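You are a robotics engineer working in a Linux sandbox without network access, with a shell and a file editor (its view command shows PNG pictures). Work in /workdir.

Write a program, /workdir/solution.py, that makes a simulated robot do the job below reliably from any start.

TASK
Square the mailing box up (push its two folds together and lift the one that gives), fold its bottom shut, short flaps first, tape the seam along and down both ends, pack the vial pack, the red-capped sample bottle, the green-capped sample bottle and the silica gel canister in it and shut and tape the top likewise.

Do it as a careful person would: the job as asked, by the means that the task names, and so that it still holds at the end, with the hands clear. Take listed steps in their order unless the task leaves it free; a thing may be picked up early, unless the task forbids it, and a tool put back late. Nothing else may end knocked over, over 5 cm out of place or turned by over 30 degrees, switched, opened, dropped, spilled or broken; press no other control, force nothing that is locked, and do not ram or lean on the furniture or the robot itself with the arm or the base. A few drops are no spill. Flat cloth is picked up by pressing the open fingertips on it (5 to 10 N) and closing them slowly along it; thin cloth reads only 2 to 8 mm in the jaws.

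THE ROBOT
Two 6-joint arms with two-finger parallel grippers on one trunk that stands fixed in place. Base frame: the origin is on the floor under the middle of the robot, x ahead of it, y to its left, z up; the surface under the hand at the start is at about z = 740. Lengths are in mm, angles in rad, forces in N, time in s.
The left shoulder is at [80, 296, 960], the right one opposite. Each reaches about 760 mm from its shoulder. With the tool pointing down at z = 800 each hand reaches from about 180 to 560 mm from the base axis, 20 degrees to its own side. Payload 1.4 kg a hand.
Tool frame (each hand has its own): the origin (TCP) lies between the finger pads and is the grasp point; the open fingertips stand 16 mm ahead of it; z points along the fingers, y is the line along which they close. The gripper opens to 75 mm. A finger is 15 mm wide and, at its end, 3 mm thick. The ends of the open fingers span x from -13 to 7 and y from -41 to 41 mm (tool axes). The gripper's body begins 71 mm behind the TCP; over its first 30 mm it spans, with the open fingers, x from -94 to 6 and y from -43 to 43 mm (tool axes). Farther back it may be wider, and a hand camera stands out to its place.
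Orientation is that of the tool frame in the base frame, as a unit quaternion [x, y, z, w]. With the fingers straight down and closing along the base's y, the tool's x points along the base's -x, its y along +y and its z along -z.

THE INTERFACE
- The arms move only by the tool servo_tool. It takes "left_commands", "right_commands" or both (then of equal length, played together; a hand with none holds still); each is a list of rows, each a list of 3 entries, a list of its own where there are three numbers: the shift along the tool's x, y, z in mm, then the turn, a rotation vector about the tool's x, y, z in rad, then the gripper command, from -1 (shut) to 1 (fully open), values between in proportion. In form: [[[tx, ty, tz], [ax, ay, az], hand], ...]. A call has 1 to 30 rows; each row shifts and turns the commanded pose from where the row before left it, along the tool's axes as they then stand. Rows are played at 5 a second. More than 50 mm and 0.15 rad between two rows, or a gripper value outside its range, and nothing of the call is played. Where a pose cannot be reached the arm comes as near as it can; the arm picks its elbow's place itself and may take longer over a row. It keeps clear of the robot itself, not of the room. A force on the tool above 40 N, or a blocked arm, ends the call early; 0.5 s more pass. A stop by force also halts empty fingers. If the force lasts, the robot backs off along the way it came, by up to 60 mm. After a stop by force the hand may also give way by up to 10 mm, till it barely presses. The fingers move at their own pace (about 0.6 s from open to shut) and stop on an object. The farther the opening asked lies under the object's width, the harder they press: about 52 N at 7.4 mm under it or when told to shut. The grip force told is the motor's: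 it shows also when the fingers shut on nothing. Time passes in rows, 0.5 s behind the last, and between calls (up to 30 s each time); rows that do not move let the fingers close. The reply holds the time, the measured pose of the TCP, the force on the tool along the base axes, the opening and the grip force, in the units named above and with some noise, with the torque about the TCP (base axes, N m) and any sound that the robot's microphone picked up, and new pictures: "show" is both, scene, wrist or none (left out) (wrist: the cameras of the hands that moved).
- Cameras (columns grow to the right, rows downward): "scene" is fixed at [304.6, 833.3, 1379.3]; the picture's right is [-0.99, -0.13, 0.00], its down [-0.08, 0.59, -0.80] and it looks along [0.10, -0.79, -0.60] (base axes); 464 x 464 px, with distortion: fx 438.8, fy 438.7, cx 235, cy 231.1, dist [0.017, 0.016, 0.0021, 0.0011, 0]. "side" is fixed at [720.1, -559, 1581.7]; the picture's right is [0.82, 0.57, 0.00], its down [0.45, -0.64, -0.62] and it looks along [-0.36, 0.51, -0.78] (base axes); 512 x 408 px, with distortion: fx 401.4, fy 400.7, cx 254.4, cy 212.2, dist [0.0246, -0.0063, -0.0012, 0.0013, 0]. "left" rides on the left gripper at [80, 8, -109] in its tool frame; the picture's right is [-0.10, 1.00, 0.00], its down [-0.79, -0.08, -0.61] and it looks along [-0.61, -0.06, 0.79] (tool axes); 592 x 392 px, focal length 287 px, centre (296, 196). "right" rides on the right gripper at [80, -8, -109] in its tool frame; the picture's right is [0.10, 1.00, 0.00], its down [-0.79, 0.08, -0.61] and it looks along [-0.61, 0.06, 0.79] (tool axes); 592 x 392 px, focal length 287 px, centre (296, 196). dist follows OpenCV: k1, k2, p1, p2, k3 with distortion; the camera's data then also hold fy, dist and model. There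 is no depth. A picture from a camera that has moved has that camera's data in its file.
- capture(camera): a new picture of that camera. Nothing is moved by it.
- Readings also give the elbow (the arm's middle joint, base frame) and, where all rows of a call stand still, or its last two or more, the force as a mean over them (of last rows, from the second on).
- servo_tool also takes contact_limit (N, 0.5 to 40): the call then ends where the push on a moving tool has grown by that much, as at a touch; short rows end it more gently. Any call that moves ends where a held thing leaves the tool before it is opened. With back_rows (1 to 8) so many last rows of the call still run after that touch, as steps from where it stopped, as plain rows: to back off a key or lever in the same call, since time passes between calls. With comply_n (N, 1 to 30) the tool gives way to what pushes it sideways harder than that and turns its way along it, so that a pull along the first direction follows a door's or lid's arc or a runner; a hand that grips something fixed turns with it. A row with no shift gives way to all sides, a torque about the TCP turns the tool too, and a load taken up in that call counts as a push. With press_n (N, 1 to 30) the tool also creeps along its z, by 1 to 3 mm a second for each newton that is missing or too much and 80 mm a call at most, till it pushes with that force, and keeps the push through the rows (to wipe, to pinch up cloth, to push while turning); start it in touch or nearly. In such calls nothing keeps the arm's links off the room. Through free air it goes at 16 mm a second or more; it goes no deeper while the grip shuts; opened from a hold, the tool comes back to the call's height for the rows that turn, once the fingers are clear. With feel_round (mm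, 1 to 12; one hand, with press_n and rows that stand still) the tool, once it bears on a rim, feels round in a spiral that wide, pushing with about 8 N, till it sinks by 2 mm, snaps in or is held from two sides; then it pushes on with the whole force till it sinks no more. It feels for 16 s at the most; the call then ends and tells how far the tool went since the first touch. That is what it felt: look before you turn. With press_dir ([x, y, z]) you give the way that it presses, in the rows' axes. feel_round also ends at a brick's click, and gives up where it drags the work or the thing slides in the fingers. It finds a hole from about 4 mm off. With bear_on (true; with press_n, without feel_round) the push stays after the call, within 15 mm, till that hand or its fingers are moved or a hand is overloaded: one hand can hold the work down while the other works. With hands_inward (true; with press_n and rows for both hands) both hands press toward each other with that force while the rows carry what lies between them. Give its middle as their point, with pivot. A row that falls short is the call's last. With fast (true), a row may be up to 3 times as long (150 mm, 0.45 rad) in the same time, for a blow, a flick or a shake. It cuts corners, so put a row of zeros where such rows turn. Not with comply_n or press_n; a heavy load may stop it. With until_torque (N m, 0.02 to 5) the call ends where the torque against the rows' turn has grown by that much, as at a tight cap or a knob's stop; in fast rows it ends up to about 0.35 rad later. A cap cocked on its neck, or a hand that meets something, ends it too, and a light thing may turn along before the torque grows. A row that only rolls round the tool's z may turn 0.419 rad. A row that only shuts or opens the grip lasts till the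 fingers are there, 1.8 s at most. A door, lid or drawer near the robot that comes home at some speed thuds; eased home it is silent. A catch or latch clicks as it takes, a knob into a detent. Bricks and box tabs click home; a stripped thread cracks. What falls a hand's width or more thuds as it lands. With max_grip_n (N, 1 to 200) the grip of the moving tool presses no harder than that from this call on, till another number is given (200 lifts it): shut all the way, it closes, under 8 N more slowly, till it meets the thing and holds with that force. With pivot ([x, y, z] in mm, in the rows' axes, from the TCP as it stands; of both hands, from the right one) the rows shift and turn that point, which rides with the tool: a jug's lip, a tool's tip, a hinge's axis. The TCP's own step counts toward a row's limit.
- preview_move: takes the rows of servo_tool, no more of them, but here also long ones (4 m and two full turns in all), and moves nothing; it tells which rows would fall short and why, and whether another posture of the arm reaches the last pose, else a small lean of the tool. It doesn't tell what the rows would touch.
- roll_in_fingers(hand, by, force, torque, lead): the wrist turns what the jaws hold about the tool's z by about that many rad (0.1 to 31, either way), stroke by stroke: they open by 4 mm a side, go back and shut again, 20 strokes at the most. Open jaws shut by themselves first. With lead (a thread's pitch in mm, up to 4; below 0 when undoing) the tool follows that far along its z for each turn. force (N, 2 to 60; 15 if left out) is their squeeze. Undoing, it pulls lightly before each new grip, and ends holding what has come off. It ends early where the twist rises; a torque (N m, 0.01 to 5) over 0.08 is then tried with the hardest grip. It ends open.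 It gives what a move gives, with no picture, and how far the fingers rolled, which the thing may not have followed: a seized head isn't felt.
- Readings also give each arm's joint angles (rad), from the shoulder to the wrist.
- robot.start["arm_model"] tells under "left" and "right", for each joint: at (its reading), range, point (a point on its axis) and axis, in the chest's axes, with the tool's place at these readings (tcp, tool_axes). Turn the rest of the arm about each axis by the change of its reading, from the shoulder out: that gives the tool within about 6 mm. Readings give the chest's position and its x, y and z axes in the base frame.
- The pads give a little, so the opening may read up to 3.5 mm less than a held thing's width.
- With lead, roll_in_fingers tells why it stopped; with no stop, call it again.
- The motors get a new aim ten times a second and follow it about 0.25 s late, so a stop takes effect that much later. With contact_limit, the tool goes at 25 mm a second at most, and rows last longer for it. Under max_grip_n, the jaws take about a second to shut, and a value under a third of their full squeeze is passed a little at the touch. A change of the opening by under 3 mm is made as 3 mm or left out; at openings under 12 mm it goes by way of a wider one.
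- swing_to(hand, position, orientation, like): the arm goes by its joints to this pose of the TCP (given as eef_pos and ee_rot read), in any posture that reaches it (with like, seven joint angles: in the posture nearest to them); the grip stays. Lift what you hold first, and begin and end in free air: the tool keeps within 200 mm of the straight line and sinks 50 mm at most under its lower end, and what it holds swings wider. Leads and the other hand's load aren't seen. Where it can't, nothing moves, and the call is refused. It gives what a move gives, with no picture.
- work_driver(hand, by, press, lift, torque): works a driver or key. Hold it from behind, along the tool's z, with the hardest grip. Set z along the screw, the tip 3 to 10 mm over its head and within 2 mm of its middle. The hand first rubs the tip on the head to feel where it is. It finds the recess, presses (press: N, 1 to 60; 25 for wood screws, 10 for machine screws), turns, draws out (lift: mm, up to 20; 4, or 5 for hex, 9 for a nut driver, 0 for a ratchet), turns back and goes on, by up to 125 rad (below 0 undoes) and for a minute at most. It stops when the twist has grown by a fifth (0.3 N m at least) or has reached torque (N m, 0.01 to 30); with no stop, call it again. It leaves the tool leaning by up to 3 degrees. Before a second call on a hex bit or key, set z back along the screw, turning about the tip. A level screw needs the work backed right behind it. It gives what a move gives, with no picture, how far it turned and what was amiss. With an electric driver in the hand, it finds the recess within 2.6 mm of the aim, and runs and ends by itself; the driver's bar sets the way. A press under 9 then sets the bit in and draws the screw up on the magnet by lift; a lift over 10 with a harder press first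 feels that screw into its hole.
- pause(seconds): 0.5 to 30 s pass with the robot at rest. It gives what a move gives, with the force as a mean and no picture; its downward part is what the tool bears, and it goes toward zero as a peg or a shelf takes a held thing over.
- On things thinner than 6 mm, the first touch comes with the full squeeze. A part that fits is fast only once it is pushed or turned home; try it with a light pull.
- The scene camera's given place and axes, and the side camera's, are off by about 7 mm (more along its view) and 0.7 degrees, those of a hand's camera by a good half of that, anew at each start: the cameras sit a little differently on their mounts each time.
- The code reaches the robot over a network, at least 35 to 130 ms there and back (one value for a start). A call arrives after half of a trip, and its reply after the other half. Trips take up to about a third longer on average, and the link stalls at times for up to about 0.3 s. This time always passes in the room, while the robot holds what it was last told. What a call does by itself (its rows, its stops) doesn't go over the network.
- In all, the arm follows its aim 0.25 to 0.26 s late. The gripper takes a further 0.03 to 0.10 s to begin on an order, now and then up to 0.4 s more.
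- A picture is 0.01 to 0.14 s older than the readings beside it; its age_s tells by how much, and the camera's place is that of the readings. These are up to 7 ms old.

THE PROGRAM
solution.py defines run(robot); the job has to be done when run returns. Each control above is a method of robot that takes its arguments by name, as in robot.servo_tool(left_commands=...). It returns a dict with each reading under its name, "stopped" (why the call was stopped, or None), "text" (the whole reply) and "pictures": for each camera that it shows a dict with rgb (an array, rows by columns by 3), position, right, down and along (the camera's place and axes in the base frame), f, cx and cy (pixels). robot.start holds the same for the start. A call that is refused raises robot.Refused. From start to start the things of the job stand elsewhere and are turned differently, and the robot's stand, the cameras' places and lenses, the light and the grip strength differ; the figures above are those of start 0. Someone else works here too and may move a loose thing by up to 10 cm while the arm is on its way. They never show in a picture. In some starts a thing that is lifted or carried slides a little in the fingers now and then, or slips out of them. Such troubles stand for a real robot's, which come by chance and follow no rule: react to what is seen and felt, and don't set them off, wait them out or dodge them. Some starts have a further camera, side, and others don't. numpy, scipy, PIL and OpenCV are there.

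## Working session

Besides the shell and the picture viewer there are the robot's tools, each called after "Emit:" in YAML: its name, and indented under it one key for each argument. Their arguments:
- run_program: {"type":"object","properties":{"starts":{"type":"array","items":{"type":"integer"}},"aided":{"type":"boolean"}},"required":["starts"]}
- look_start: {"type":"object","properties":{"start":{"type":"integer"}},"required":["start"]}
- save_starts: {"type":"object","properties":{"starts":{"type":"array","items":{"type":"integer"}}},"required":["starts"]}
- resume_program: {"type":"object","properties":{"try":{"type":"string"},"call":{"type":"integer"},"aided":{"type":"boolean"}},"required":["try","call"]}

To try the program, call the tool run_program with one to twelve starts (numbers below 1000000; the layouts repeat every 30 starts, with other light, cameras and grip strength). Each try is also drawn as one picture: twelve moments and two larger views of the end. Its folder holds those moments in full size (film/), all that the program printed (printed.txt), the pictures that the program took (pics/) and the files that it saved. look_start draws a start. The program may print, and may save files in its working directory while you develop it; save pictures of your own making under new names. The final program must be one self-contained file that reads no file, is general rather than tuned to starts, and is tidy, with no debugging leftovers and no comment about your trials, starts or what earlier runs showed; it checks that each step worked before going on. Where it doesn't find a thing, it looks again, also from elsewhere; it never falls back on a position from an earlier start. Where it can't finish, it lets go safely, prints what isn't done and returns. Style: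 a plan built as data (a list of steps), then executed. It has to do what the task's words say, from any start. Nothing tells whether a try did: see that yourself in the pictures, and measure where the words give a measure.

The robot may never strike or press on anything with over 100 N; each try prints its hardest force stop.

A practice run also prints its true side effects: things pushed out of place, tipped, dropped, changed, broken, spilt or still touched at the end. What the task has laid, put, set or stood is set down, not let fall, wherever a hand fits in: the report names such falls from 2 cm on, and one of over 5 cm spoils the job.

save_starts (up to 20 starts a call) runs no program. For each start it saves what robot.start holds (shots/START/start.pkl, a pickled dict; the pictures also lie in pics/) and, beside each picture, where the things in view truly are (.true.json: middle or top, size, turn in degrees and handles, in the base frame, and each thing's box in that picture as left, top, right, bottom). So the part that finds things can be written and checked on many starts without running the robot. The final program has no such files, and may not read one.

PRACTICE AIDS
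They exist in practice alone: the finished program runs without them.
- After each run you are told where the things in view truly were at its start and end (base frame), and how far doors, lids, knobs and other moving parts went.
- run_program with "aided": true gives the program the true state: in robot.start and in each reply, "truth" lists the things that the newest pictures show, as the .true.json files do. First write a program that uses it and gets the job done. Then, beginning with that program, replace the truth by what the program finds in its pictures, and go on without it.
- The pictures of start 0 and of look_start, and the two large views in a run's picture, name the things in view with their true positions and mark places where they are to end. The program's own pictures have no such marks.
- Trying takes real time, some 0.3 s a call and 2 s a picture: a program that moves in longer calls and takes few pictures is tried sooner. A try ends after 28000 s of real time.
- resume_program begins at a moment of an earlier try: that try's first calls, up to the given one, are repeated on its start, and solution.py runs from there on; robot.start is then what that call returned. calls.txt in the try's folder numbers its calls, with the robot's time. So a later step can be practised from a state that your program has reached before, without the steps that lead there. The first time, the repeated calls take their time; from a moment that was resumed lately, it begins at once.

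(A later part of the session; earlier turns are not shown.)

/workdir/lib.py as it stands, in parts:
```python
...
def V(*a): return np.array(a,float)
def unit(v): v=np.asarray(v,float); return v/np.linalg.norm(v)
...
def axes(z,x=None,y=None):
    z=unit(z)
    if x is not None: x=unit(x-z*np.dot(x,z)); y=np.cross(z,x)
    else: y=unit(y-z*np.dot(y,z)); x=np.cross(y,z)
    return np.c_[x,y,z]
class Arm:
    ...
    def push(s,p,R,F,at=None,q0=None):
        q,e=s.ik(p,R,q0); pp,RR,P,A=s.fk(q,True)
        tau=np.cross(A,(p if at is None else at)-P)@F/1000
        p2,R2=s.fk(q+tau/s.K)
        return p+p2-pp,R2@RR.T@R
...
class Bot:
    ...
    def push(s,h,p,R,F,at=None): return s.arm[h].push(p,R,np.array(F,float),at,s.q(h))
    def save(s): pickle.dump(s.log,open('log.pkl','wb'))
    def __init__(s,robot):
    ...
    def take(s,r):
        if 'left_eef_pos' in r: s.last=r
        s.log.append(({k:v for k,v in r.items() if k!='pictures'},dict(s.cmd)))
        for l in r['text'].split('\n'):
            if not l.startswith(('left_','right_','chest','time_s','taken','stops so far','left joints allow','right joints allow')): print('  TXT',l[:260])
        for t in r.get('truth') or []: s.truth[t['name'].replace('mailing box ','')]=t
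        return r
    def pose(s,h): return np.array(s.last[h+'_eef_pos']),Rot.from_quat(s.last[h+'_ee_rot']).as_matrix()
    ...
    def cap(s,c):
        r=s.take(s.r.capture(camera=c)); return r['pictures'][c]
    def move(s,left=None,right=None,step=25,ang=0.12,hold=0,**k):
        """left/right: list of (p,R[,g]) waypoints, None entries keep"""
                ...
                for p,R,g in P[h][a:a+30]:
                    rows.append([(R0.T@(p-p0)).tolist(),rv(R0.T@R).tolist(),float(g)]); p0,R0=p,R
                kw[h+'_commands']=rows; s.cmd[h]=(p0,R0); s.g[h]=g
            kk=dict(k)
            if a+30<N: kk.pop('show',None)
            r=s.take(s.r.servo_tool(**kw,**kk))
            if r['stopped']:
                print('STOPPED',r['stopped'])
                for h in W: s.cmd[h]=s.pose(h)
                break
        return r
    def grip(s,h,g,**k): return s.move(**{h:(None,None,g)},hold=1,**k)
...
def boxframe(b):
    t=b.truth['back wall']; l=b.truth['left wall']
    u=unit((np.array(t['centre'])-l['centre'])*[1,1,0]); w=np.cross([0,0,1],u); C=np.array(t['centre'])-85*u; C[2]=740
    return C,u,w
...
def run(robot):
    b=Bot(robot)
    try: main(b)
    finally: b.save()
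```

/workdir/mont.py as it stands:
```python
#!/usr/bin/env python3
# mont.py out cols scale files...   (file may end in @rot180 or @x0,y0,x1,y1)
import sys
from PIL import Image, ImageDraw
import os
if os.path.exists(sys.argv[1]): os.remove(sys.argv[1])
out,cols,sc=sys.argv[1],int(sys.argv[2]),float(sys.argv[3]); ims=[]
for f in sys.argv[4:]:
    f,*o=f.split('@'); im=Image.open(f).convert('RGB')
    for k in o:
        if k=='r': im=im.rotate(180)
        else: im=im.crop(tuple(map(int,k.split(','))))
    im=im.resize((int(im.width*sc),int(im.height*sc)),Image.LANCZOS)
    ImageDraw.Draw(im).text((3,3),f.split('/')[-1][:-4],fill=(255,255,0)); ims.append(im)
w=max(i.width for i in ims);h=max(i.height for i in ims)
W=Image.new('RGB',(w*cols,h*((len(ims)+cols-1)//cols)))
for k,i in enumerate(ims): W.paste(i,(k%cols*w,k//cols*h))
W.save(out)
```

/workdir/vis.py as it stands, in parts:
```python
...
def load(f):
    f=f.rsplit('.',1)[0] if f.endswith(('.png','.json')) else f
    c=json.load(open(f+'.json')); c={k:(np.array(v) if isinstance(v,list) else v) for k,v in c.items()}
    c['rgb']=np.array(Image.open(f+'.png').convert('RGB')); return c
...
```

Emit:
run_program:
  starts: [0]
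  aided: true

```text
start 0: the program ran to its end; ended at 30 s after 31 calls; force stops 1, the hardest at 40 N; side effects: post carton is still touched; post carton back is still touched; post carton left is still touched; picture: runs/007_start0/film.png
truly, at the start (base frame, mm): mailing box middle [427.0, 32.0, 742.0], turned -87.0 degrees; vial pack middle [358.0, 258.0, 759.0], turned -87.0 degrees; mailing box inside top [383.0, 30.0, 828.0], turned -87.0 degrees; red-capped sample bottle middle [301.0, -331.0, 775.0], turned -74.0 degrees; green-capped sample bottle middle [554.0, 244.0, 775.0], turned 61.0 degrees; silica gel canister middle [598.0, 375.0, 761.0], turned -93.0 degrees; mailing box back bottom flap middle [341.0, -142.0, 752.0], turned to 0.0 degrees (shut 90.0, open 0.0); mailing box right bottom flap middle [347.0, -177.0, 745.0], turned to -0.0 degrees (shut 90.0, open 0.0); mailing box back wall middle [435.0, -138.0, 752.0], turned to 178.0 degrees (shut 90.0, open 0.0); mailing box right wall middle [437.0, -173.0, 745.0], turned to 2.0 degrees (shut 90.0, open 0.0); mailing box front bottom flap middle [333.0, 28.0, 742.0], turned to 0.0 degrees (shut 90.0, open 0.0); mailing box left bottom flap middle [336.0, 63.0, 749.0], turned to 0.0 degrees (shut 90.0, open 0.0); mailing box left wall middle [426.0, 67.0, 749.0], turned to 2.0 degrees (shut 90.0, open 0.0); mailing box back top flap middle [529.0, -133.0, 752.0], turned to 0.0 degrees (shut 90.0, open 0.0); mailing box right top flap middle [527.0, -169.0, 745.0], turned to -0.0 degrees (shut 90.0, open 0.0); mailing box front top flap middle [521.0, 36.0, 742.0], turned to 0.0 degrees (shut 90.0, open 0.0)
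truly, at the end (base frame, mm): mailing box middle [426.0, 36.0, 742.0], turned -88.0 degrees; vial pack middle [358.0, 258.0, 759.0], turned -87.0 degrees; mailing box inside top [381.0, 35.0, 828.0], turned -88.0 degrees; red-capped sample bottle middle [301.0, -331.0, 775.0], turned -74.0 degrees; green-capped sample bottle middle [554.0, 244.0, 775.0], turned 61.0 degrees; silica gel canister middle [598.0, 375.0, 761.0], turned -93.0 degrees; mailing box right wall middle [433.0, -165.0, 767.0], turned to 17.2 degrees (shut 90.0, open 0.0); mailing box left wall middle [424.0, 76.0, 771.0], turned to 17.2 degrees (shut 90.0, open 0.0); mailing box back wall middle [432.0, -126.0, 796.0], turned to 162.8 degrees (shut 90.0, open 0.0); mailing box right top flap middle [523.0, -162.0, 767.0], turned to 0.1 degrees (shut 90.0, open 0.0); mailing box left top flap middle [514.0, 79.0, 771.0], turned to 0.0 degrees (shut 90.0, open 0.0); mailing box right bottom flap middle [343.0, -169.0, 767.0], turned to -0.0 degrees (shut 90.0, open 0.0); mailing box left bottom flap middle [334.0, 72.0, 771.0], turned to 0.0 degrees (shut 90.0, open 0.0); mailing box back top flap middle [526.0, -122.0, 796.0], turned to 0.0 degrees (shut 90.0, open 0.0); mailing box front top flap middle [519.0, 40.0, 742.0], turned to 0.2 degrees (shut 90.0, open 0.0); mailing box back bottom flap middle [338.0, -130.0, 796.0], turned to 0.0 degrees (shut 90.0, open 0.0)
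truly, parts that move: mailing box back bottom flap turns from 90 (shut) to 0 (open) degrees: 0 at the start, 0 to 0 on the way, 0 at the end; mailing box right bottom flap turns from 90 (shut) to 0 (open) degrees: -0 at the start, -0 to -0 on the way, -0 at the end; mailing box back wall turns from 90 (shut) to 0 (open) degrees: 178 at the start, 162.8 to 178 on the way, 162.8 at the end; mailing box right wall turns from 90 (shut) to 0 (open) degrees: 2 at the start, 2 to 17.2 on the way, 17.2 at the end; mailing box front bottom flap turns from 90 (shut) to 0 (open) degrees: 0 at the start, 0 to 0 on the way, 0 at the end; mailing box left bottom flap turns from 90 (shut) to 0 (open) degrees: 0 at the start, 0 to 0 on the way, 0 at the end; mailing box left wall turns from 90 (shut) to 0 (open) degrees: 2 at the start, 2 to 17.2 on the way, 17.2 at the end; mailing box back top flap turns from 90 (shut) to 0 (open) degrees: 0 at the start, 0 to 0 on the way, 0 at the end
0 0 F5 L [422.5 151.6 756.4] [-1.   5.8  3. ] R [ 441.8 -259.4  755.5] [-0.8 -5.7 -0.1] rw 2.0 2.0 [427.0, 29.0, 742.0] 0
0 0 F12 L [422.  149.5 756.7] [-1.6 10.8  3.9] R [ 441.7 -256.8  755.5] [  1.  -11.5   0.6] rw 2.0 2.0 [427.0, 29.0, 742.0] 0
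0 0 F20 L [421.7 147.1 757.2] [-2.8 18.7  2.5] R [ 441.8 -254.2  755.5] [ -0.4 -18.4   0.8] rw 2.0 2.0 [427.0, 29.0, 742.0] 0
0 0 F28 L [421.4 144.6 757.4] [-3.2 26.3  3.3] R [ 441.6 -251.2  755.8] [  3.6 -25.5   1.2] rw 2.0 2.0 [427.0, 29.0, 742.0] 0
  TXT stopped in row 5 (right hand): the arm was blocked (hand on something outside); the commanded pose is now the measured one
STOPPED stopped in row 5 (right hand): the arm was blocked (hand on something outside); the commanded pose is now the measured one
0 0 F34 L [412.6 151.2 757.7] [-1.   0.8  0.8] R [ 439.7 -260.6  755.6] [ 0.5 -1.   1.5] rw 2.0 2.0 [421.0, 28.0, 742.0] 0
rel L [425.3 180.9 772.2] [-3.3  0.1  0.5] R [ 440.9 -283.2  770.3] [-1.2 -0.1 -1.6] rw 2.0 2.0 [424.0, 30.0, 742.0] 0
  TXT stopped in row 3 (left hand): the force on the tool passed its limit at 40 N (the readings are from after the stop); the commanded pose is now the measured one
STOPPED stopped in row 3 (left hand): the force on the tool passed its limit at 40 N (the readings are from after the stop); the commanded pose is now the measured one
30 -15 F5 L [424.7 165.3 755.9] [-0.9  8.1  6. ] R [ 440.6 -250.1  753.9] [ 2.4 -3.4 -0.2] rw 2.0 2.0 [424.0, 37.0, 742.0] 0
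30 -15 F12 L [423.9 163.1 756.6] [-0.2 12.8  5.8] R [ 438.9 -247.8  753.8] [  1.4 -10.6   1.9] rw 2.0 2.0 [425.0, 36.0, 742.0] 0
30 -15 F20 L [423.4 161.2 757.1] [-1.  19.5  3.9] R [ 439.4 -245.   753.3] [  1.5 -17.6   1. ] rw 2.0 2.0 [425.0, 36.0, 742.0] 0
30 -15 F28 L [422.8 159.4 757.6] [-0.9 26.7  4.3] R [ 439.3 -242.1  753.4] [  1.1 -24.1   1.4] rw 2.0 2.0 [425.0, 36.0, 742.0] 0
30 -15 F34 L [422.2 158.1 758.2] [-2.9 32.9  6.3] R [ 439.4 -240.   753.6] [  0.8 -29.1   1.1] rw 2.0 2.0 [425.0, 37.0, 742.0] 0
z10 L [422.2 158.  758.2] [-2.3 33.5  5.6] R [ 440.2 -239.2  768.1] [  1.3 -29.5   0.8] rw 2.0 6.6 [426.0, 36.0, 742.0] 0
z30 L [422.3 157.9 758.2] [-2.8 32.9  4.4] R [ 439.7 -233.8  797.9] [  1.5 -26.9   4.8] rw 17.2 17.2 [426.0, 36.0, 742.0] 0
```

```bash
cd /workdir; python3 - <<'E'
s=open('lib.py').read()
s=s.replace("""                for h in W: s.cmd[h]=s.pose(h)
""","""                for h in W: s.cmd[h]=s.pose(h)
                s.log[-1][1].update(s.cmd)
""")
s=s.replace("dict(s.cmd)))","dict(s.cmd),dict(s.g)))")
s=s.replace("""    b=Bot(robot)
    try""","""    b=Bot(robot)
    if RESUME:
        for h in b.cmd: b.cmd[h]=tuple(map(np.array,RESUME[0][h])); b.g[h]=RESUME[1][h]
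        b.truth.update(RESUME[2])
    try""")
s+="RESUME=None\n"
s+='''
def tilted(u,w,t): return axes(-Z*np.cos(np.radians(t))+u*np.sin(np.radians(t)),x=-w)
def tip(p,R): return p-16*R[:,2]
'''
open('lib.py','w').write(s)
E
cat > mk <<'E'
#!/usr/bin/env python3
# mk file [run call]
import sys,pickle,glob,py_compile
s=open('/workdir/lib.py').read()+open(sys.argv[1]).read()
if len(sys.argv)>2:
    d=glob.glob(f'/workdir/runs/{int(sys.argv[2]):03d}_*')[0]; n=int(sys.argv[3]); L=pickle.load(open(d+'/log.pkl','rb'))
    base=L[0][0].get('_base',0); T={}
    for e in L[:n-base+1]:
        for t in e[0].get('truth') or []: T[t['name'].replace('mailing box ','')]=t
    e=L[n-base]; print(d,e[0].get('time_s'),open(d+'/calls.txt').read().split('\n')[n-1])
    s+=f"\nRESUME={repr(({h:(c[0].tolist(),c[1].tolist()) for h,c in e[1].items()},{h:float(g) for h,g in e[2].items()},T))}\nBASE={n}\n"
open('/workdir/solution.py','w').write(s); py_compile.compile('/workdir/solution.py',doraise=True)
E
sed -i "s/    def save(s): pickle/    def save(s): s.log[0][0]['_base']=BASE; pickle/; s/^RESUME=None/RESUME=None; BASE=0/" lib.py
cat > exp/e4.py <<'E'
def main(b):
    C,u,w=boxframe(b)
    def ang():
        T={t['name']:t for t in b.log[-1][0]['truth']}
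        for n in ('left wall','right wall','back wall'):
            t=T.get('mailing box '+n)
            if t: return t['now'] if n!='back wall' else 180-t['now']
    def snap(tag):
        b.cap('side'); m=b.truth['mailing box']; a=ang()
        print(tag,'L',b.pose('left')[0],b.F('left'),'R',b.pose('right')[0],b.F('right'),'ang',a,m['centre'],m['tilt']); return a
    RL=tilted(u,w,30); RR=tilted(u,w,15)
    b.move(left=(tip(C-225*u+40*Z,RL),RL,-1),right=(tip(C+225*u+40*Z,RR),RR,-1),step=40)
    b.move(left=(tip(C-225*u-4*Z,RL),RL),right=(tip(C+225*u-4*Z,RR),RR),step=8)
    for F in (10,15,20,25,30):
        b.move(left=b.push('left',tip(C-208*u,RL),RL,F*u-3*Z),right=b.push('right',tip(C+205*u,RR),RR,-F*u-2*Z),step=12,hold=2)
        b.move(right=b.push('right',tip(C+204*u+25*Z,RR),RR,-F*u+1*Z),step=6,hold=2)
        if snap(f'F{F}')>6: break
    def arc(ph,F,R):
        a=np.radians(ph)
        b.move(left=b.push('left',tip(C-208*u,RL),RL,F*u-3*Z),right=b.push('right',tip(C+35*u+172*(u*np.cos(a)+Z*np.sin(a))-6*Z,R),R,-F*u),step=10,hold=1); snap(f'ph{ph} F{F}')
    for ph,F in ((18,15),(30,8),(45,5),(60,4),(75,3),(90,3),(100,3),(110,3)):
        arc(ph,F,tilted(u,w,15-ph*.5))
    R=tilted(u,w,-40)
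    for d in (20,45,70,100,150):
        b.move(right=(tip(C+(35-58+d)*u+150*Z,R),R),step=10,hold=1); snap(f'rel{d}')
    b.take(b.r.pause(seconds=20)); snap('wait')
E
./mk exp/e4.py
```

```text
(no output)
```

Emit:
run_program:
  starts: [0]
  aided: true

```text
start 0: the program ran to its end; ended at 56 s after 36 calls; force stops 0; side effects: post carton right is still touched; picture: runs/008_start0/film.png
truly, at the start (base frame, mm): mailing box middle [427.0, 32.0, 742.0], turned -87.0 degrees; vial pack middle [358.0, 258.0, 759.0], turned -87.0 degrees; mailing box inside top [383.0, 30.0, 828.0], turned -87.0 degrees; red-capped sample bottle middle [301.0, -331.0, 775.0], turned -74.0 degrees; green-capped sample bottle middle [554.0, 244.0, 775.0], turned 61.0 degrees; silica gel canister middle [598.0, 375.0, 761.0], turned -93.0 degrees; mailing box back bottom flap middle [341.0, -142.0, 752.0], turned to 0.0 degrees (shut 90.0, open 0.0); mailing box right bottom flap middle [347.0, -177.0, 745.0], turned to -0.0 degrees (shut 90.0, open 0.0); mailing box back wall middle [435.0, -138.0, 752.0], turned to 178.0 degrees (shut 90.0, open 0.0); mailing box right wall middle [437.0, -173.0, 745.0], turned to 2.0 degrees (shut 90.0, open 0.0); mailing box front bottom flap middle [333.0, 28.0, 742.0], turned to 0.0 degrees (shut 90.0, open 0.0); mailing box left bottom flap middle [336.0, 63.0, 749.0], turned to 0.0 degrees (shut 90.0, open 0.0); mailing box left wall middle [426.0, 67.0, 749.0], turned to 2.0 degrees (shut 90.0, open 0.0); mailing box back top flap middle [529.0, -133.0, 752.0], turned to 0.0 degrees (shut 90.0, open 0.0); mailing box right top flap middle [527.0, -169.0, 745.0], turned to -0.0 degrees (shut 90.0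, open 0.0); mailing box front top flap middle [521.0, 36.0, 742.0], turned to 0.0 degrees (shut 90.0, open 0.0)
truly, at the end (base frame, mm): mailing box middle [415.0, -6.0, 742.0], turned -93.0 degrees; vial pack middle [358.0, 258.0, 759.0], turned -87.0 degrees; mailing box inside top [371.0, -4.0, 828.0], turned -93.0 degrees; red-capped sample bottle middle [301.0, -331.0, 775.0], turned -74.0 degrees; green-capped sample bottle middle [554.0, 244.0, 775.0], turned 61.0 degrees; silica gel canister middle [598.0, 375.0, 761.0], turned -93.0 degrees; mailing box right wall middle [408.0, -155.0, 824.0], turned to 71.4 degrees (shut 90.0, open 0.0); mailing box left wall middle [420.0, 89.0, 825.0], turned to 71.4 degrees (shut 90.0, open 0.0); mailing box right top flap middle [498.0, -159.0, 824.0], turned to -0.0 degrees (shut 90.0, open 0.0); mailing box back wall middle [413.0, -60.0, 907.0], turned to 108.6 degrees (shut 90.0, open 0.0); mailing box left bottom flap middle [330.0, 93.0, 825.0], turned to 0.0 degrees (shut 90.0, open 0.0); mailing box left top flap middle [509.0, 84.0, 825.0], turned to 1.3 degrees (shut 90.0, open 0.0); mailing box back top flap middle [506.0, -64.0, 907.0], turned to -0.2 degrees (shut 90.0, open 0.0); mailing box right bottom flap middle [318.0, -150.0, 824.0], turned to -0.0 degrees (shut 90.0, open 0.0); mailing box back bottom flap middle [319.0, -55.0, 907.0], turned to 0.0 degrees (shut 90.0, open 0.0); mailing box front bottom flap middle [321.0, -2.0, 743.0], turned to 1.0 degrees (shut 90.0, open 0.0)
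truly, parts that move: mailing box back bottom flap turns from 90 (shut) to 0 (open) degrees: 0 at the start, 0 to 0 on the way, 0 at the end; mailing box right bottom flap turns from 90 (shut) to 0 (open) degrees: -0 at the start, -0 to -0 on the way, -0 at the end; mailing box back wall turns from 90 (shut) to 0 (open) degrees: 178 at the start, 52.2 to 178 on the way, 108.6 at the end; mailing box right wall turns from 90 (shut) to 0 (open) degrees: 2 at the start, 2 to 127.8 on the way, 71.4 at the end; mailing box front bottom flap turns from 90 (shut) to 0 (open) degrees: 0 at the start, 0 to 1.1 on the way, 1 at the end; mailing box left bottom flap turns from 90 (shut) to 0 (open) degrees: 0 at the start, 0 to 0 on the way, 0 at the end; mailing box left wall turns from 90 (shut) to 0 (open) degrees: 2 at the start, 2 to 127.8 on the way, 71.4 at the end; mailing box back top flap turns from 90 (shut) to 0 (open) degrees: 0 at the start, -0.2 to 0 on the way, -0.2 at the end
F10 L [420.3 158.6 757.6] [-0.7 10.8  4.6] R [ 439.5 -251.6  778.5] [ 0.  -9.7 -0.5] ang 2.0 [426.0, 32.0, 749.0] 3
F15 L [419.9 157.4 758.2] [-0.4 15.9  4.5] R [ 438.7 -248.8  779.4] [  0.7 -13.8   1. ] ang 10.8 [426.0, 32.0, 742.0] 0
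ph18 F15 L [419.9 157.6 758. ] [ 0.8 13.8  2.6] R [ 439.1 -243.   804.8] [ -1.7 -12.7   1.2] ang 19.5 [426.0, 32.0, 742.0] 0
ph30 F8 L [420.2 159.5 757.4] [-0.7  8.1  5.1] R [ 438.5 -232.9  834.2] [-0.1 -6.5  1.2] ang 30.0 [426.0, 31.0, 742.0] 0
ph45 F5 L [420.3 160.3 755.9] [0.5 5.3 5.4] R [ 436.7 -210.3  868.9] [-0.4 -4.   0.1] ang 44.3 [426.0, 32.0, 742.0] 0
ph60 F4 L [420.4 160.6 755.9] [0.7 3.1 4.4] R [ 434.6 -175.7  899.5] [-1.3 -3.7  1.3] ang 60.5 [426.0, 31.0, 742.0] 0
ph75 F3 L [420.4 160.8 755.8] [0.9 2.4 4.7] R [ 432.7 -135.6  916.7] [-7.8 -2.9 -1.7] ang 76.1 [426.0, 31.0, 743.0] 0
ph90 F3 L [420.4 160.8 755.8] [0.5 3.1 3.2] R [432.  -92.6 924.8] [-0.2 -1.9  0.8] ang 88.8 [426.0, 30.0, 751.0] 3
ph100 F3 L [420.5 161.1 755.6] [0.4 3.3 1.3] R [427.3 -76.4 916.1] [-0.6 -4.2  1.4] ang 100.3 [424.0, 22.0, 748.0] 1
ph110 F3 L [420.6 161.3 755.6] [0.8 2.  2.1] R [427.5 -46.1 908.2] [-0.4 -4.3  1.2] ang 127.8 [417.0, -11.0, 753.0] 4
rel20 L [420.6 161.3 755.6] [0.5 3.6 4.2] R [430.5 -60.3 904.4] [1.9 0.  2.4] ang 122.3 [414.0, -7.0, 747.0] 3
rel45 L [420.5 161.1 755.4] [-4.2  2.1  2.6] R [433.4 -84.9 901.4] [ 2.4  0.1 -0.3] ang 112.0 [415.0, -6.0, 742.0] 0
rel70 L [420.7 161.1 755.6] [-1.5  2.1  3.5] R [ 434.1 -111.2  899.8] [ 2.2  0.  -0.3] ang 102.4 [415.0, -6.0, 742.0] 0
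rel100 L [420.7 161.1 755.6] [-1.8  3.3  3.9] R [ 434.4 -140.9  899.6] [-0.1 -0.5  0.7] ang 90.4 [415.0, -6.0, 742.0] 0
rel150 L [420.7 161.  755.6] [-0.6  2.9  4.6] R [ 436.4 -190.7  901.7] [-2.3  0.8  0.9] ang 71.5 [415.0, -6.0, 742.0] 0
wait L [421.  160.2 755.8] [-0.1  3.   3.6] R [ 436.9 -190.9  901.9] [-2.2  0.3  0.2] ang 71.4 [415.0, -6.0, 742.0] 0
```

```bash
cd /workdir; cat > exp/e5.py <<'E'
def main(b):
    def snap(tag,c='side'):
        b.cap(c); T={t['name'].replace('mailing box ',''):t for t in b.log[-1][0]['truth']}
        print(tag,'L',b.pose('left')[0],b.F('left'),'R',b.pose('right')[0],b.F('right'),' '.join(f"{''.join(w[0] for w in n.split())}={t['now']:.0f}" for n,t in T.items() if 'now' in t and abs(t['now'])>2),T['mailing box']['centre'],T['mailing box']['yaw'])
    snap('s')
    m=b.truth['mailing box']; u=V(np.cos(np.radians(m['yaw'])),np.sin(np.radians(m['yaw'])),0); w=np.cross(Z,u); M=np.array(m['centre']); M[2]=740
    R=b.cmd['right'][1]
    for ph in (60,50,40,30,20):
        a=np.radians(ph); b.move(right=(tip(M+124*u+160*(u*np.cos(a)+Z*np.sin(a)),R),R),step=10,hold=1); snap(f'ph{ph}')
        if b.truth['back wall']['now']<180-ph-6: break
    RL=b.cmd['left'][1]
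    b.move(left=(tip(M-127*u-5*Z,RL),RL),step=8)
    for ph in (40,60,75,90):
        a=np.radians(ph); b.move(right=(tip(M+118*u+130*(u*np.cos(a)+Z*np.sin(a)),R),R),step=10)
    snap('sq')
    # fold the left bottom flap with the left hand
    H=M-120*u-50*w+85*Z
    R=axes(w*.5-Z*.7+u*.5,x=-w)
    b.move(left=[(tip(M-160*u+60*Z,RL),RL),(tip(H-30*u-60*w,R),R)])
    for top in (45,90,130,170):
        for al in range(0,top+1,15):
            a=np.radians(al); b.move(left=(tip(H+60*(-w*np.cos(a)+u*np.sin(a)),R),R),step=15)
        snap(f'to{top}')
        b.move(left=[(tip(H+60*(-w*np.cos(a)+u*np.sin(a)),R),R) for a in np.radians(np.arange(top,-31,-15))],step=15); snap('back')
        if top==90: b.cap('left'); b.cap('scene'); break
E
./mk exp/e5.py 8 36
```

```text
/workdir/runs/008_start0 None 36 55.6 s capture
```

Emit:
resume_program:
  try: "runs/008_start0"
  call: 36
  aided: true

```text
start 0: the program ran to its end; ended at 88 s after 31 calls; force stops 0; side effects: post carton right is still touched; post carton right bottom is still touched; picture: runs/009_start0/film.png
truly, at the start (base frame, mm): mailing box middle [427.0, 32.0, 742.0], turned -87.0 degrees; vial pack middle [358.0, 258.0, 759.0], turned -87.0 degrees; mailing box inside top [383.0, 30.0, 828.0], turned -87.0 degrees; red-capped sample bottle middle [301.0, -331.0, 775.0], turned -74.0 degrees; green-capped sample bottle middle [554.0, 244.0, 775.0], turned 61.0 degrees; silica gel canister middle [598.0, 375.0, 761.0], turned -93.0 degrees; mailing box back bottom flap middle [341.0, -142.0, 752.0], turned to 0.0 degrees (shut 90.0, open 0.0); mailing box right bottom flap middle [347.0, -177.0, 745.0], turned to -0.0 degrees (shut 90.0, open 0.0); mailing box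 back wall middle [435.0, -138.0, 752.0], turned to 178.0 degrees (shut 90.0, open 0.0); mailing box right wall middle [437.0, -173.0, 745.0], turned to 2.0 degrees (shut 90.0, open 0.0); mailing box front bottom flap middle [333.0, 28.0, 742.0], turned to 0.0 degrees (shut 90.0, open 0.0); mailing box left bottom flap middle [336.0, 63.0, 749.0], turned to 0.0 degrees (shut 90.0, open 0.0); mailing box left wall middle [426.0, 67.0, 749.0], turned to 2.0 degrees (shut 90.0, open 0.0); mailing box back top flap middle [529.0, -133.0, 752.0], turned to 0.0 degrees (shut 90.0, open 0.0); mailing box right top flap middle [527.0, -169.0, 745.0], turned to -0.0 degrees (shut 90.0, open 0.0); mailing box front top flap middle [521.0, 36.0, 742.0], turned to 0.0 degrees (shut 90.0, open 0.0)
truly, at the end (base frame, mm): mailing box middle [429.0, -19.0, 742.0], turned -77.0 degrees; vial pack middle [358.0, 258.0, 759.0], turned -87.0 degrees; red-capped sample bottle middle [301.0, -331.0, 775.0], turned -74.0 degrees; green-capped sample bottle middle [554.0, 244.0, 775.0], turned 61.0 degrees; silica gel canister middle [598.0, 375.0, 761.0], turned -93.0 degrees; mailing box right wall middle [453.0, -125.0, 828.0], turned to 98.6 degrees (shut 90.0, open 0.0); mailing box right bottom flap middle [365.0, -145.0, 828.0], turned to -0.0 degrees (shut 90.0, open 0.0); mailing box left bottom flap middle [313.0, 92.0, 828.0], turned to 1.4 degrees (shut 90.0, open 0.0); mailing box left wall middle [400.0, 113.0, 827.0], turned to 98.6 degrees (shut 90.0, open 0.0); mailing box right top flap middle [541.0, -106.0, 828.0], turned to -0.0 degrees (shut 90.0, open 0.0); mailing box back wall middle [424.0, 6.0, 913.0], turned to 81.4 degrees (shut 90.0, open 0.0); mailing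 box back bottom flap middle [332.0, -14.0, 913.0], turned to -0.0 degrees (shut 90.0, open 0.0); mailing box left top flap middle [488.0, 131.0, 828.0], turned to 1.2 degrees (shut 90.0, open 0.0); mailing box front bottom flap middle [338.0, -39.0, 742.0], turned to 0.8 degrees (shut 90.0, open 0.0); mailing box back top flap middle [515.0, 26.0, 914.0], turned to -0.2 degrees (shut 90.0, open 0.0); mailing box front top flap middle [521.0, 1.0, 742.0], turned to 0.6 degrees (shut 90.0, open 0.0)
truly, parts that move: mailing box back bottom flap turns from 90 (shut) to 0 (open) degrees: 0 at the start, 0 to 0 on the way, -0 at the end; mailing box right bottom flap turns from 90 (shut) to 0 (open) degrees: -0 at the start, -0 to -0 on the way, -0 at the end; mailing box back wall turns from 90 (shut) to 0 (open) degrees: 178 at the start, 52.2 to 178 on the way, 81.4 at the end; mailing box right wall turns from 90 (shut) to 0 (open) degrees: 2 at the start, 2 to 127.8 on the way, 98.6 at the end; mailing box front bottom flap turns from 90 (shut) to 0 (open) degrees: 0 at the start, 0 to 1.1 on the way, 0.8 at the end; mailing box left bottom flap turns from 90 (shut) to 0 (open) degrees: 0 at the start, 0 to 14.5 on the way, 1.4 at the end; mailing box left wall turns from 90 (shut) to 0 (open) degrees: 2 at the start, 2 to 127.8 on the way, 98.6 at the end; mailing box back top flap turns from 90 (shut) to 0 (open) degrees: 0 at the start, -0.2 to 0 on the way, -0.2 at the end
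s L [421.  160.2 755.8] [-1.4  2.7  3.4] R [ 437.1 -190.6  901.8] [-1.9 -0.2 -0.3] lw=71 bw=109 [415.0, -6.0, 742.0] -93.0
ph60 L [421.  160.1 755.8] [-0.9  2.7  3.4] R [ 404.5 -220.3  888.6] [2.5 0.1 1. ] lw=62 bw=118 [415.0, -6.0, 742.0] -93.0
ph50 L [421.  160.1 755.8] [-1.6  2.4  3.5] R [ 403.5 -242.3  876.7] [-0.1 -0.3  1.9] rw=62 lw=62 bw=118 [415.0, -6.0, 742.0] -93.0
sq L [426.3 134.4 755.4] [-0.6  2.6  3.6] R [ 407.4 -137.3  879.1] [ 0.9 -0.1 -1.1] lw=86 bw=94 [416.0, 3.0, 742.0] -92.0
to45 L [308.8 100.4 823. ] [-4.9  8.6  2.4] R [ 413.9 -145.6  874.5] [ 0.4 -4.1 -0.7] lbf=14 lw=84 bw=96 [425.0, -1.0, 742.0] -83.0
back L [313.1 157.4 835.7] [-0.9 -0.4  0.5] R [ 411.2 -140.2  876.7] [-0.3 -0.4 -1.9] lw=86 bw=94 [420.0, 3.0, 742.0] -82.0
to90 L [343.6  90.9 813.5] [-4.5  8.2  1.6] R [ 416.4 -151.   873.5] [ 1.1 -6.6  0.1] lbf=12 rw=99 lw=99 bw=81 [449.0, -37.0, 742.0] -87.0
back L [312.7 157.6 836. ] [-1.5 -1.2 -1.3] R [ 412.  -139.9  876.9] [-0.7 -1.3 -0.7] rw=99 lw=99 bw=81 [429.0, -19.0, 742.0] -77.0
```

```bash
cd /workdir; P=runs/009_start0/pics; ls $P | grep png | tr '\n' ' '; ./mont.py tmp/m.png 3 1.2 $(ls $P/*_side.png | tail -5 | head -4) $(ls $P/*_left.png | tail -1) $(ls $P/*_scene.png | tail -1)
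```

```text
044_side.png 045_side.png 047_side.png 049_side.png 057_side.png 064_side.png 066_side.png 076_side.png 079_side.png 080_left.png 081_scene.png 
```

View /workdir/tmp/m.png

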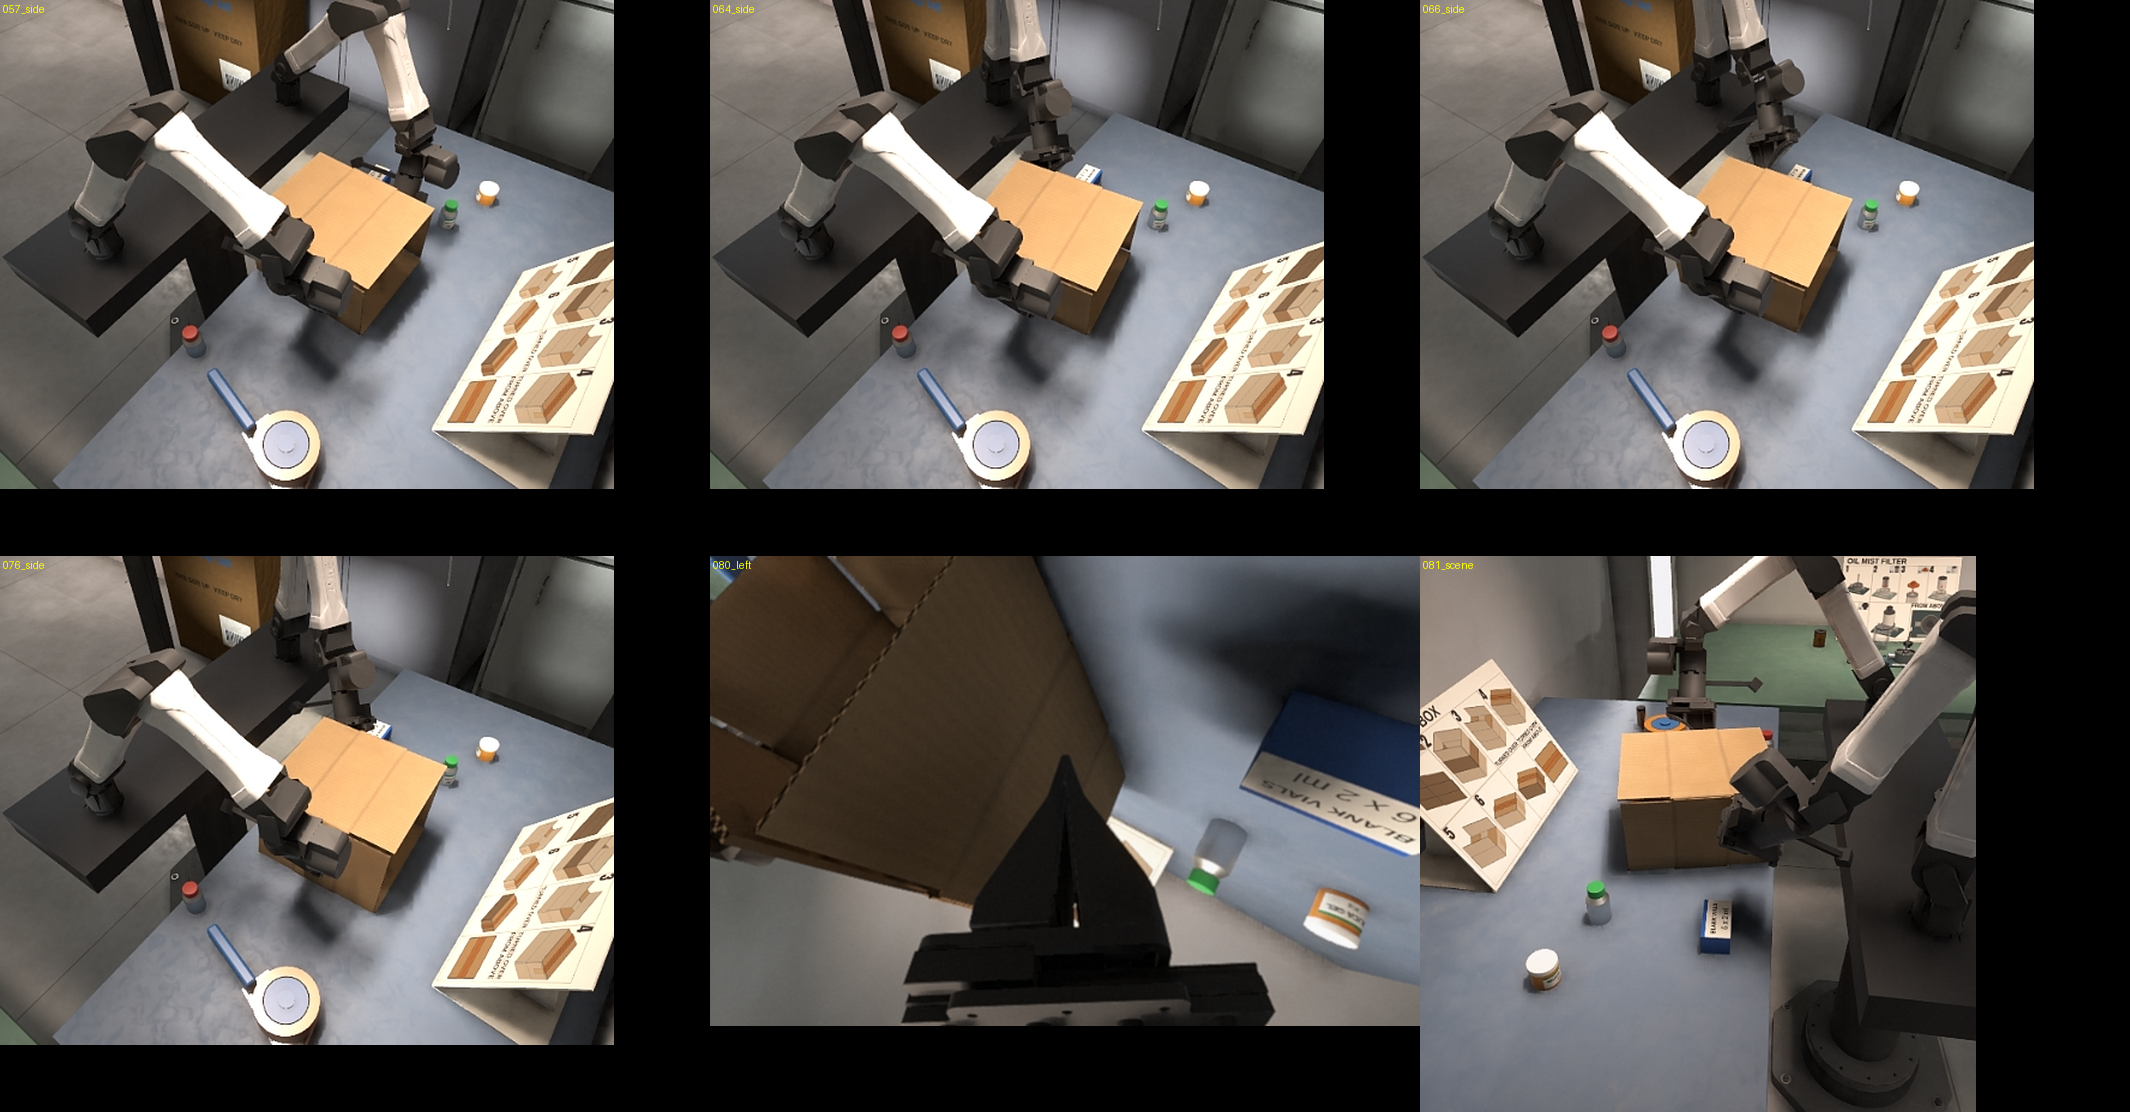

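```bash
cd /workdir; cat >> lib.py <<'E'
def short(n): return ''.join(w[0] for w in n.replace('mailing box ','').split())
def snap(b,tag,cams=('side',),hands=True):
    T={}
    for c in cams:
        b.cap(c); T.update({t['name']:t for t in b.log[-1][0].get('truth') or []})
    m=T.get('mailing box',{})
    print(tag,*(('L',b.pose('left')[0].round(),b.F('left').round(),'R',b.pose('right')[0].round(),b.F('right').round()) if hands else ()),' '.join(f"{short(n)}={t['now']:.0f}" for n,t in T.items() if 'now' in t and abs(t['now'])>2),m.get('centre'),m.get('yaw'),m.get('tilt'))
    return T
def wallang(T):
    for n in ('left wall','right wall','back wall'):
        t=T.get('mailing box '+n)
        if t: return t['now'] if n!='back wall' else 180-t['now']
def boxpose(b,cams=('side','scene')):
    T=snap(b,'pose',cams,False); g=lambda n:T.get('mailing box '+n if n else 'mailing box')
    c=lambda n:np.array(g(n)['centre'])
    if g('left wall') and g('right wall'): O=(c('left wall')+c('right wall'))/2; u=unit(c('right wall')-c('left wall'))
    else:
        O=(c('')+c('back wall'))/2; wl=g('left wall') or g('right wall'); u=unit(np.array(wl['centre'])-O)*(-1 if g('left wall') else 1)
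    e3=np.array((g('back wall') or g('left wall') or g('right wall'))['axis'])
    return O,axes(e3,x=u)
E
cat > exp/e6.py <<'E'
def square(b,top):
    C,u,w=boxframe(b)
    RL=tilted(u,w,30); RR=tilted(u,w,-20); out=lambda R:R[:,1]*np.sign(R[:,1]@u)
    rt=lambda p,R,g=75:tip(p,R)-out(R)*g/2
    b.move(left=(tip(C-225*u+40*Z,RL),RL,-1),right=(rt(C+225*u+40*Z,RR),RR,1),step=40)
    b.move(left=(tip(C-225*u-4*Z,RL),RL),right=(rt(C+225*u-4*Z,RR),RR),step=8)
    for F in (12,18,25,30):
        b.move(left=b.push('left',tip(C-208*u,RL),RL,F*u-3*Z),right=b.push('right',rt(C+202*u,RR),RR,-F*u-2*Z),step=12,hold=2)
        b.move(right=b.push('right',rt(C+201*u+25*Z,RR),RR,-F*u+1*Z),step=6,hold=2)
        if wallang(snap(b,f'F{F}'))>6: break
    H=C+35*u+3.5*Z
    for ph,F in ((18,12),(30,8),(45,5),(60,4),(75,3)):
        a=np.radians(ph); R=tilted(u,w,-20-ph*.3)
        b.move(left=b.push('left',tip(C-208*u,RL),RL,F*u-3*Z),right=b.push('right',rt(H+(172-ph*.35)*(u*np.cos(a)+Z*np.sin(a))+4*(u*np.sin(a)-Z*np.cos(a)),R),R,-F*u),step=10,hold=1); snap(b,f'ph{ph} F{F}')
    def cradle(ph,F):
        a=np.radians(ph); R=tilted(u,w,-(90-ph/2)); K=H+170*(u*np.cos(a)+Z*np.sin(a))-R[:,2]*3.5/np.sin(a/2)
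        return b.push('right',K+R[:,2]*(37.5/np.tan(a/2)-16),R,F)
    b.move(right=cradle(85,-6*Z-2*u),step=10); snap(b,'cr')
    b.move(left=(tip(C-240*u+20*Z,RL),RL),step=10); b.move(left=(V(300,330,950),D)); snap(b,'away')
    for ph in range(100,top+1,10):
        b.move(right=cradle(ph,-6*Z-1*u),step=10); snap(b,f'ph{ph}')
    b.move(right=[cradle(ph,-1*Z) for ph in range(top,99,-10)],step=10); snap(b,'back')
    p,R=b.cmd['right']; b.move(right=(p+25*u+40*Z,R),step=8); snap(b,'rel')
    b.take(b.r.pause(seconds=10)); snap(b,'wait')
def main(b):
    square(b,150)
E
./mk exp/e6.py
```

```text
(no output)
```

Emit:
run_program:
  starts: [0]
  aided: true

```text
start 0: the program ran to its end; ended at 58 s after 44 calls; force stops 0; side effects: none; picture: runs/010_start0/film.png
truly, at the start (base frame, mm): mailing box middle [427.0, 32.0, 742.0], turned -87.0 degrees; vial pack middle [358.0, 258.0, 759.0], turned -87.0 degrees; mailing box inside top [383.0, 30.0, 828.0], turned -87.0 degrees; red-capped sample bottle middle [301.0, -331.0, 775.0], turned -74.0 degrees; green-capped sample bottle middle [554.0, 244.0, 775.0], turned 61.0 degrees; silica gel canister middle [598.0, 375.0, 761.0], turned -93.0 degrees; mailing box back bottom flap middle [341.0, -142.0, 752.0], turned to 0.0 degrees (shut 90.0, open 0.0); mailing box right bottom flap middle [347.0, -177.0, 745.0], turned to -0.0 degrees (shut 90.0, open 0.0); mailing box back wall middle [435.0, -138.0, 752.0], turned to 178.0 degrees (shut 90.0, open 0.0); mailing box right wall middle [437.0, -173.0, 745.0], turned to 2.0 degrees (shut 90.0, open 0.0); mailing box front bottom flap middle [333.0, 28.0, 742.0], turned to 0.0 degrees (shut 90.0, open 0.0); mailing box left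 bottom flap middle [336.0, 63.0, 749.0], turned to 0.0 degrees (shut 90.0, open 0.0); mailing box left wall middle [426.0, 67.0, 749.0], turned to 2.0 degrees (shut 90.0, open 0.0); mailing box back top flap middle [529.0, -133.0, 752.0], turned to 0.0 degrees (shut 90.0, open 0.0); mailing box right top flap middle [527.0, -169.0, 745.0], turned to -0.0 degrees (shut 90.0, open 0.0); mailing box front top flap middle [521.0, 36.0, 742.0], turned to 0.0 degrees (shut 90.0, open 0.0)
truly, at the end (base frame, mm): mailing box middle [399.0, 227.0, 742.0], turned -85.0 degrees; vial pack middle [354.0, 447.0, 759.0], turned -84.0 degrees; mailing box inside top [355.0, 223.0, 828.0], turned -85.0 degrees; red-capped sample bottle middle [301.0, -331.0, 775.0], turned -74.0 degrees; green-capped sample bottle middle [559.0, 249.0, 775.0], turned 50.0 degrees; silica gel canister middle [598.0, 375.0, 761.0], turned -93.0 degrees; mailing box right wall middle [417.0, 22.0, 745.0], turned to 2.4 degrees (shut 90.0, open 0.0); mailing box left bottom flap middle [306.0, 254.0, 749.0], turned to 0.1 degrees (shut 90.0, open 0.0); mailing box back wall middle [414.0, 58.0, 753.0], turned to 177.6 degrees (shut 90.0, open 0.0); mailing box right top flap middle [506.0, 30.0, 745.0], turned to -0.0 degrees (shut 90.0, open 0.0); mailing box right bottom flap middle [327.0, 15.0, 745.0], turned to -0.0 degrees (shut 90.0, open 0.0); mailing box left wall middle [396.0, 262.0, 749.0], turned to 2.4 degrees (shut 90.0, open 0.0); mailing box front bottom flap middle [305.0, 219.0, 742.0], turned to 0.2 degrees (shut 90.0, open 0.0); mailing box back top flap middle [507.0, 66.0, 753.0], turned to 0.2 degrees (shut 90.0, open 0.0); mailing box back bottom flap middle [320.0, 49.0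, 753.0], turned to 0.1 degrees (shut 90.0, open 0.0); mailing box left top flap middle [486.0, 269.0, 749.0], turned to 0.1 degrees (shut 90.0, open 0.0)
truly, parts that move: mailing box back bottom flap turns from 90 (shut) to 0 (open) degrees: 0 at the start, 0 to 0.1 on the way, 0.1 at the end; mailing box right bottom flap turns from 90 (shut) to 0 (open) degrees: -0 at the start, -0 to -0 on the way, -0 at the end; mailing box back wall turns from 90 (shut) to 0 (open) degrees: 178 at the start, 140.9 to 178 on the way, 177.6 at the end; mailing box right wall turns from 90 (shut) to 0 (open) degrees: 2 at the start, 2 to 39.1 on the way, 2.4 at the end; mailing box front bottom flap turns from 90 (shut) to 0 (open) degrees: 0 at the start, 0 to 0.6 on the way, 0.2 at the end; mailing box left bottom flap turns from 90 (shut) to 0 (open) degrees: 0 at the start, 0 to 0.1 on the way, 0.1 at the end; mailing box left wall turns from 90 (shut) to 0 (open) degrees: 2 at the start, 2 to 39.1 on the way, 2.4 at the end; mailing box back top flap turns from 90 (shut) to 0 (open) degrees: 0 at the start, 0 to 0.2 on the way, 0.2 at the end
F12 L [420. 156. 758.] [-1. 11.  4.] R [ 436. -220.  792.] [  1. -12.  -1.] bw=178 [426.0, 29.0, 748.0] -88.0 3
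F18 L [420. 155. 758.] [-3. 16.  3.] R [ 433. -218.  794.] [  0. -16.   0.] bw=178 [425.0, 29.0, 749.0] -88.0 3
F25 L [419. 153. 759.] [-0. 23.  2.] R [ 432. -215.  797.] [  1. -22.   1.] bw=169 lw=11 [424.0, 29.0, 742.0] -89.0 0
ph18 F12 L [421. 155. 756.] [ 1. 10.  2.] R [ 431. -217.  816.] [-1. -8.  0.] bw=162 lw=18 [424.0, 28.0, 742.0] -89.0 0
ph30 F8 L [421. 156. 756.] [-3.  6.  4.] R [ 432. -192.  853.] [ 0. -4. -0.] bw=155 lw=25 [425.0, 28.0, 754.0] -89.0 6
ph45 F5 L [422. 152. 756.] [2. 2. 2.] R [ 433. -166.  885.] [-0. -1. -2.] rw=18 bw=162 lw=18 [425.0, 27.0, 775.0] -89.0 16
ph60 F4 L [422. 154. 755.] [-4.  1.  3.] R [ 436. -146.  909.] [ 2. -3.  0.] rw=19 bw=161 lw=19 [426.0, 29.0, 782.0] -88.0 20
ph75 F3 L [422. 156. 756.] [1. 2. 2.] R [ 438. -124.  919.] [-0. -6.  1.] rw=34 bw=146 lw=34 [426.0, 29.0, 775.0] -88.0 16
cr L [423. 162. 755.] [-0.  5.  5.] R [ 437. -121.  894.] [ -2. -15.  10.] bw=141 lw=39 [426.0, 34.0, 763.0] -89.0 10
away L [299. 328. 946.] [-1. -0. -2.] R [434. -96. 884.] [ 1. -0.  2.] bw=158 lw=22 [407.0, 95.0, 768.0] -84.0 13
ph100 L [299. 329. 946.] [ 1. -1. -0.] R [427. -61. 877.] [-1. -1. -1.] rw=22 bw=158 lw=22 [402.0, 132.0, 768.0] -85.0 13
ph110 L [299. 329. 946.] [ 1. -1. -0.] R [427. -33. 878.] [-6. -3.  0.] rw=16 bw=164 lw=16 [400.0, 163.0, 774.0] -84.0 16
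ph120 L [299. 329. 946.] [-0. -1. -1.] R [427.  -7. 872.] [-2. -2. -0.] rw=7 bw=173 lw=7 [400.0, 197.0, 780.0] -84.0 19
ph130 L [299. 329. 946.] [ 1.  0. -0.] R [428.  22. 868.] [-2. -2.  1.] bw=178 [400.0, 230.0, 784.0] -84.0 20
ph140 L [299. 329. 946.] [ 1. -0. -0.] R [431.  55. 866.] [-8. -7.  4.] bw=178 [402.0, 263.0, 783.0] -84.0 20
ph150 L [299. 329. 947.] [ 1. -0. -0.] R [434.  87. 861.] [-8. -7.  6.] bw=178 [405.0, 297.0, 781.0] -84.0 19
back L [299. 329. 947.] [ 1.  0. -0.] R [430. -53. 896.] [ 1.  1. -2.] rw=2 bw=178 lw=2 [399.0, 227.0, 742.0] -85.0 0
rel L [299. 329. 947.] [-0. -0. -0.] R [431. -79. 934.] [-2.  1. -3.] rw=2 bw=178 lw=2 [399.0, 227.0, 742.0] -85.0 0
wait L [299. 329. 947.] [ 1. -0. -0.] R [431. -79. 934.] [ 1.  1. -0.] rw=2 bw=178 lw=2 [399.0, 227.0, 742.0] -85.0 0
```

```bash
cd /workdir; cat > exp/sq.py <<'E'
def square(b,top,verbose=True):
    C,u,w=boxframe(b)
    RL=tilted(u,w,30); RR=tilted(u,w,-12); out=lambda R:R[:,1]*np.sign(R[:,1]@u)
    rt=lambda p,R,g=75:tip(p,R)-out(R)*g/2
    b.move(left=(tip(C-225*u+40*Z,RL),RL,-1),right=(rt(C+225*u+40*Z,RR),RR,1),step=40)
    b.move(left=(tip(C-225*u-4*Z,RL),RL),right=(rt(C+225*u-4*Z,RR),RR),step=8)
    for F in (20,26,31):
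        b.move(left=b.push('left',tip(C-208*u,RL),RL,F*u-3*Z),right=b.push('right',rt(C+202*u,RR),RR,-F*u-1*Z),step=12,hold=2)
        b.move(right=b.push('right',rt(C+201*u+28*Z,RR),RR,-F*u+1*Z),step=6,hold=2)
        if wallang(snap(b,f'F{F}'))>6: break
    H=C+35*u+3.5*Z
    def cradle(ph,F,lift=0):
        a=np.radians(ph); td=max(12,ph/2) if ph<90 else 90-ph/2; t=np.radians(td); R=tilted(u,w,-td)
        e=u*np.cos(a)+Z*np.sin(a); K=H+170*e+3.5*Z+u*(3.5*np.tan(np.pi/2-a/2) if td>=90-ph else 2)
        I=K-u*(75*np.sin(a+t)/np.sin(a) if td>=90-ph else 75/np.cos(t))
        return b.push('right',tip(I+out(R)*37.5,R)+lift*Z,R,F)
    for ph,F in ((20,16),(30,10),(45,7),(60,5),(75,4)):
        b.move(left=b.push('left',tip(C-208*u,RL),RL,F*u-3*Z),right=cradle(ph,-F*u,5),step=10,hold=1)
        if verbose: snap(b,f'ph{ph} F{F}')
    b.move(right=cradle(92,-6*Z-2*u),step=10); snap(b,'cr')
    b.move(left=(tip(C-240*u+20*Z,RL),RL),step=10); b.move(left=(V(300,330,950),D))
    for ph in range(100,top+1,10):
        b.move(right=cradle(ph,-6*Z-1*u),step=10)
        if verbose or ph==top: snap(b,f'ph{ph}')
    b.move(right=[cradle(ph,-1*Z) for ph in range(top,99,-10)],step=10); snap(b,'back')
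    p,R=b.cmd['right']; b.move(right=(p+25*u+40*Z,R),step=8); snap(b,'rel')
E
cat exp/sq.py > exp/e6.py; cat >> exp/e6.py <<'E'
def main(b):
    square(b,150)
    b.take(b.r.pause(seconds=10)); snap(b,'wait')
E
./mk exp/e6.py
```

```text
(no output)
```

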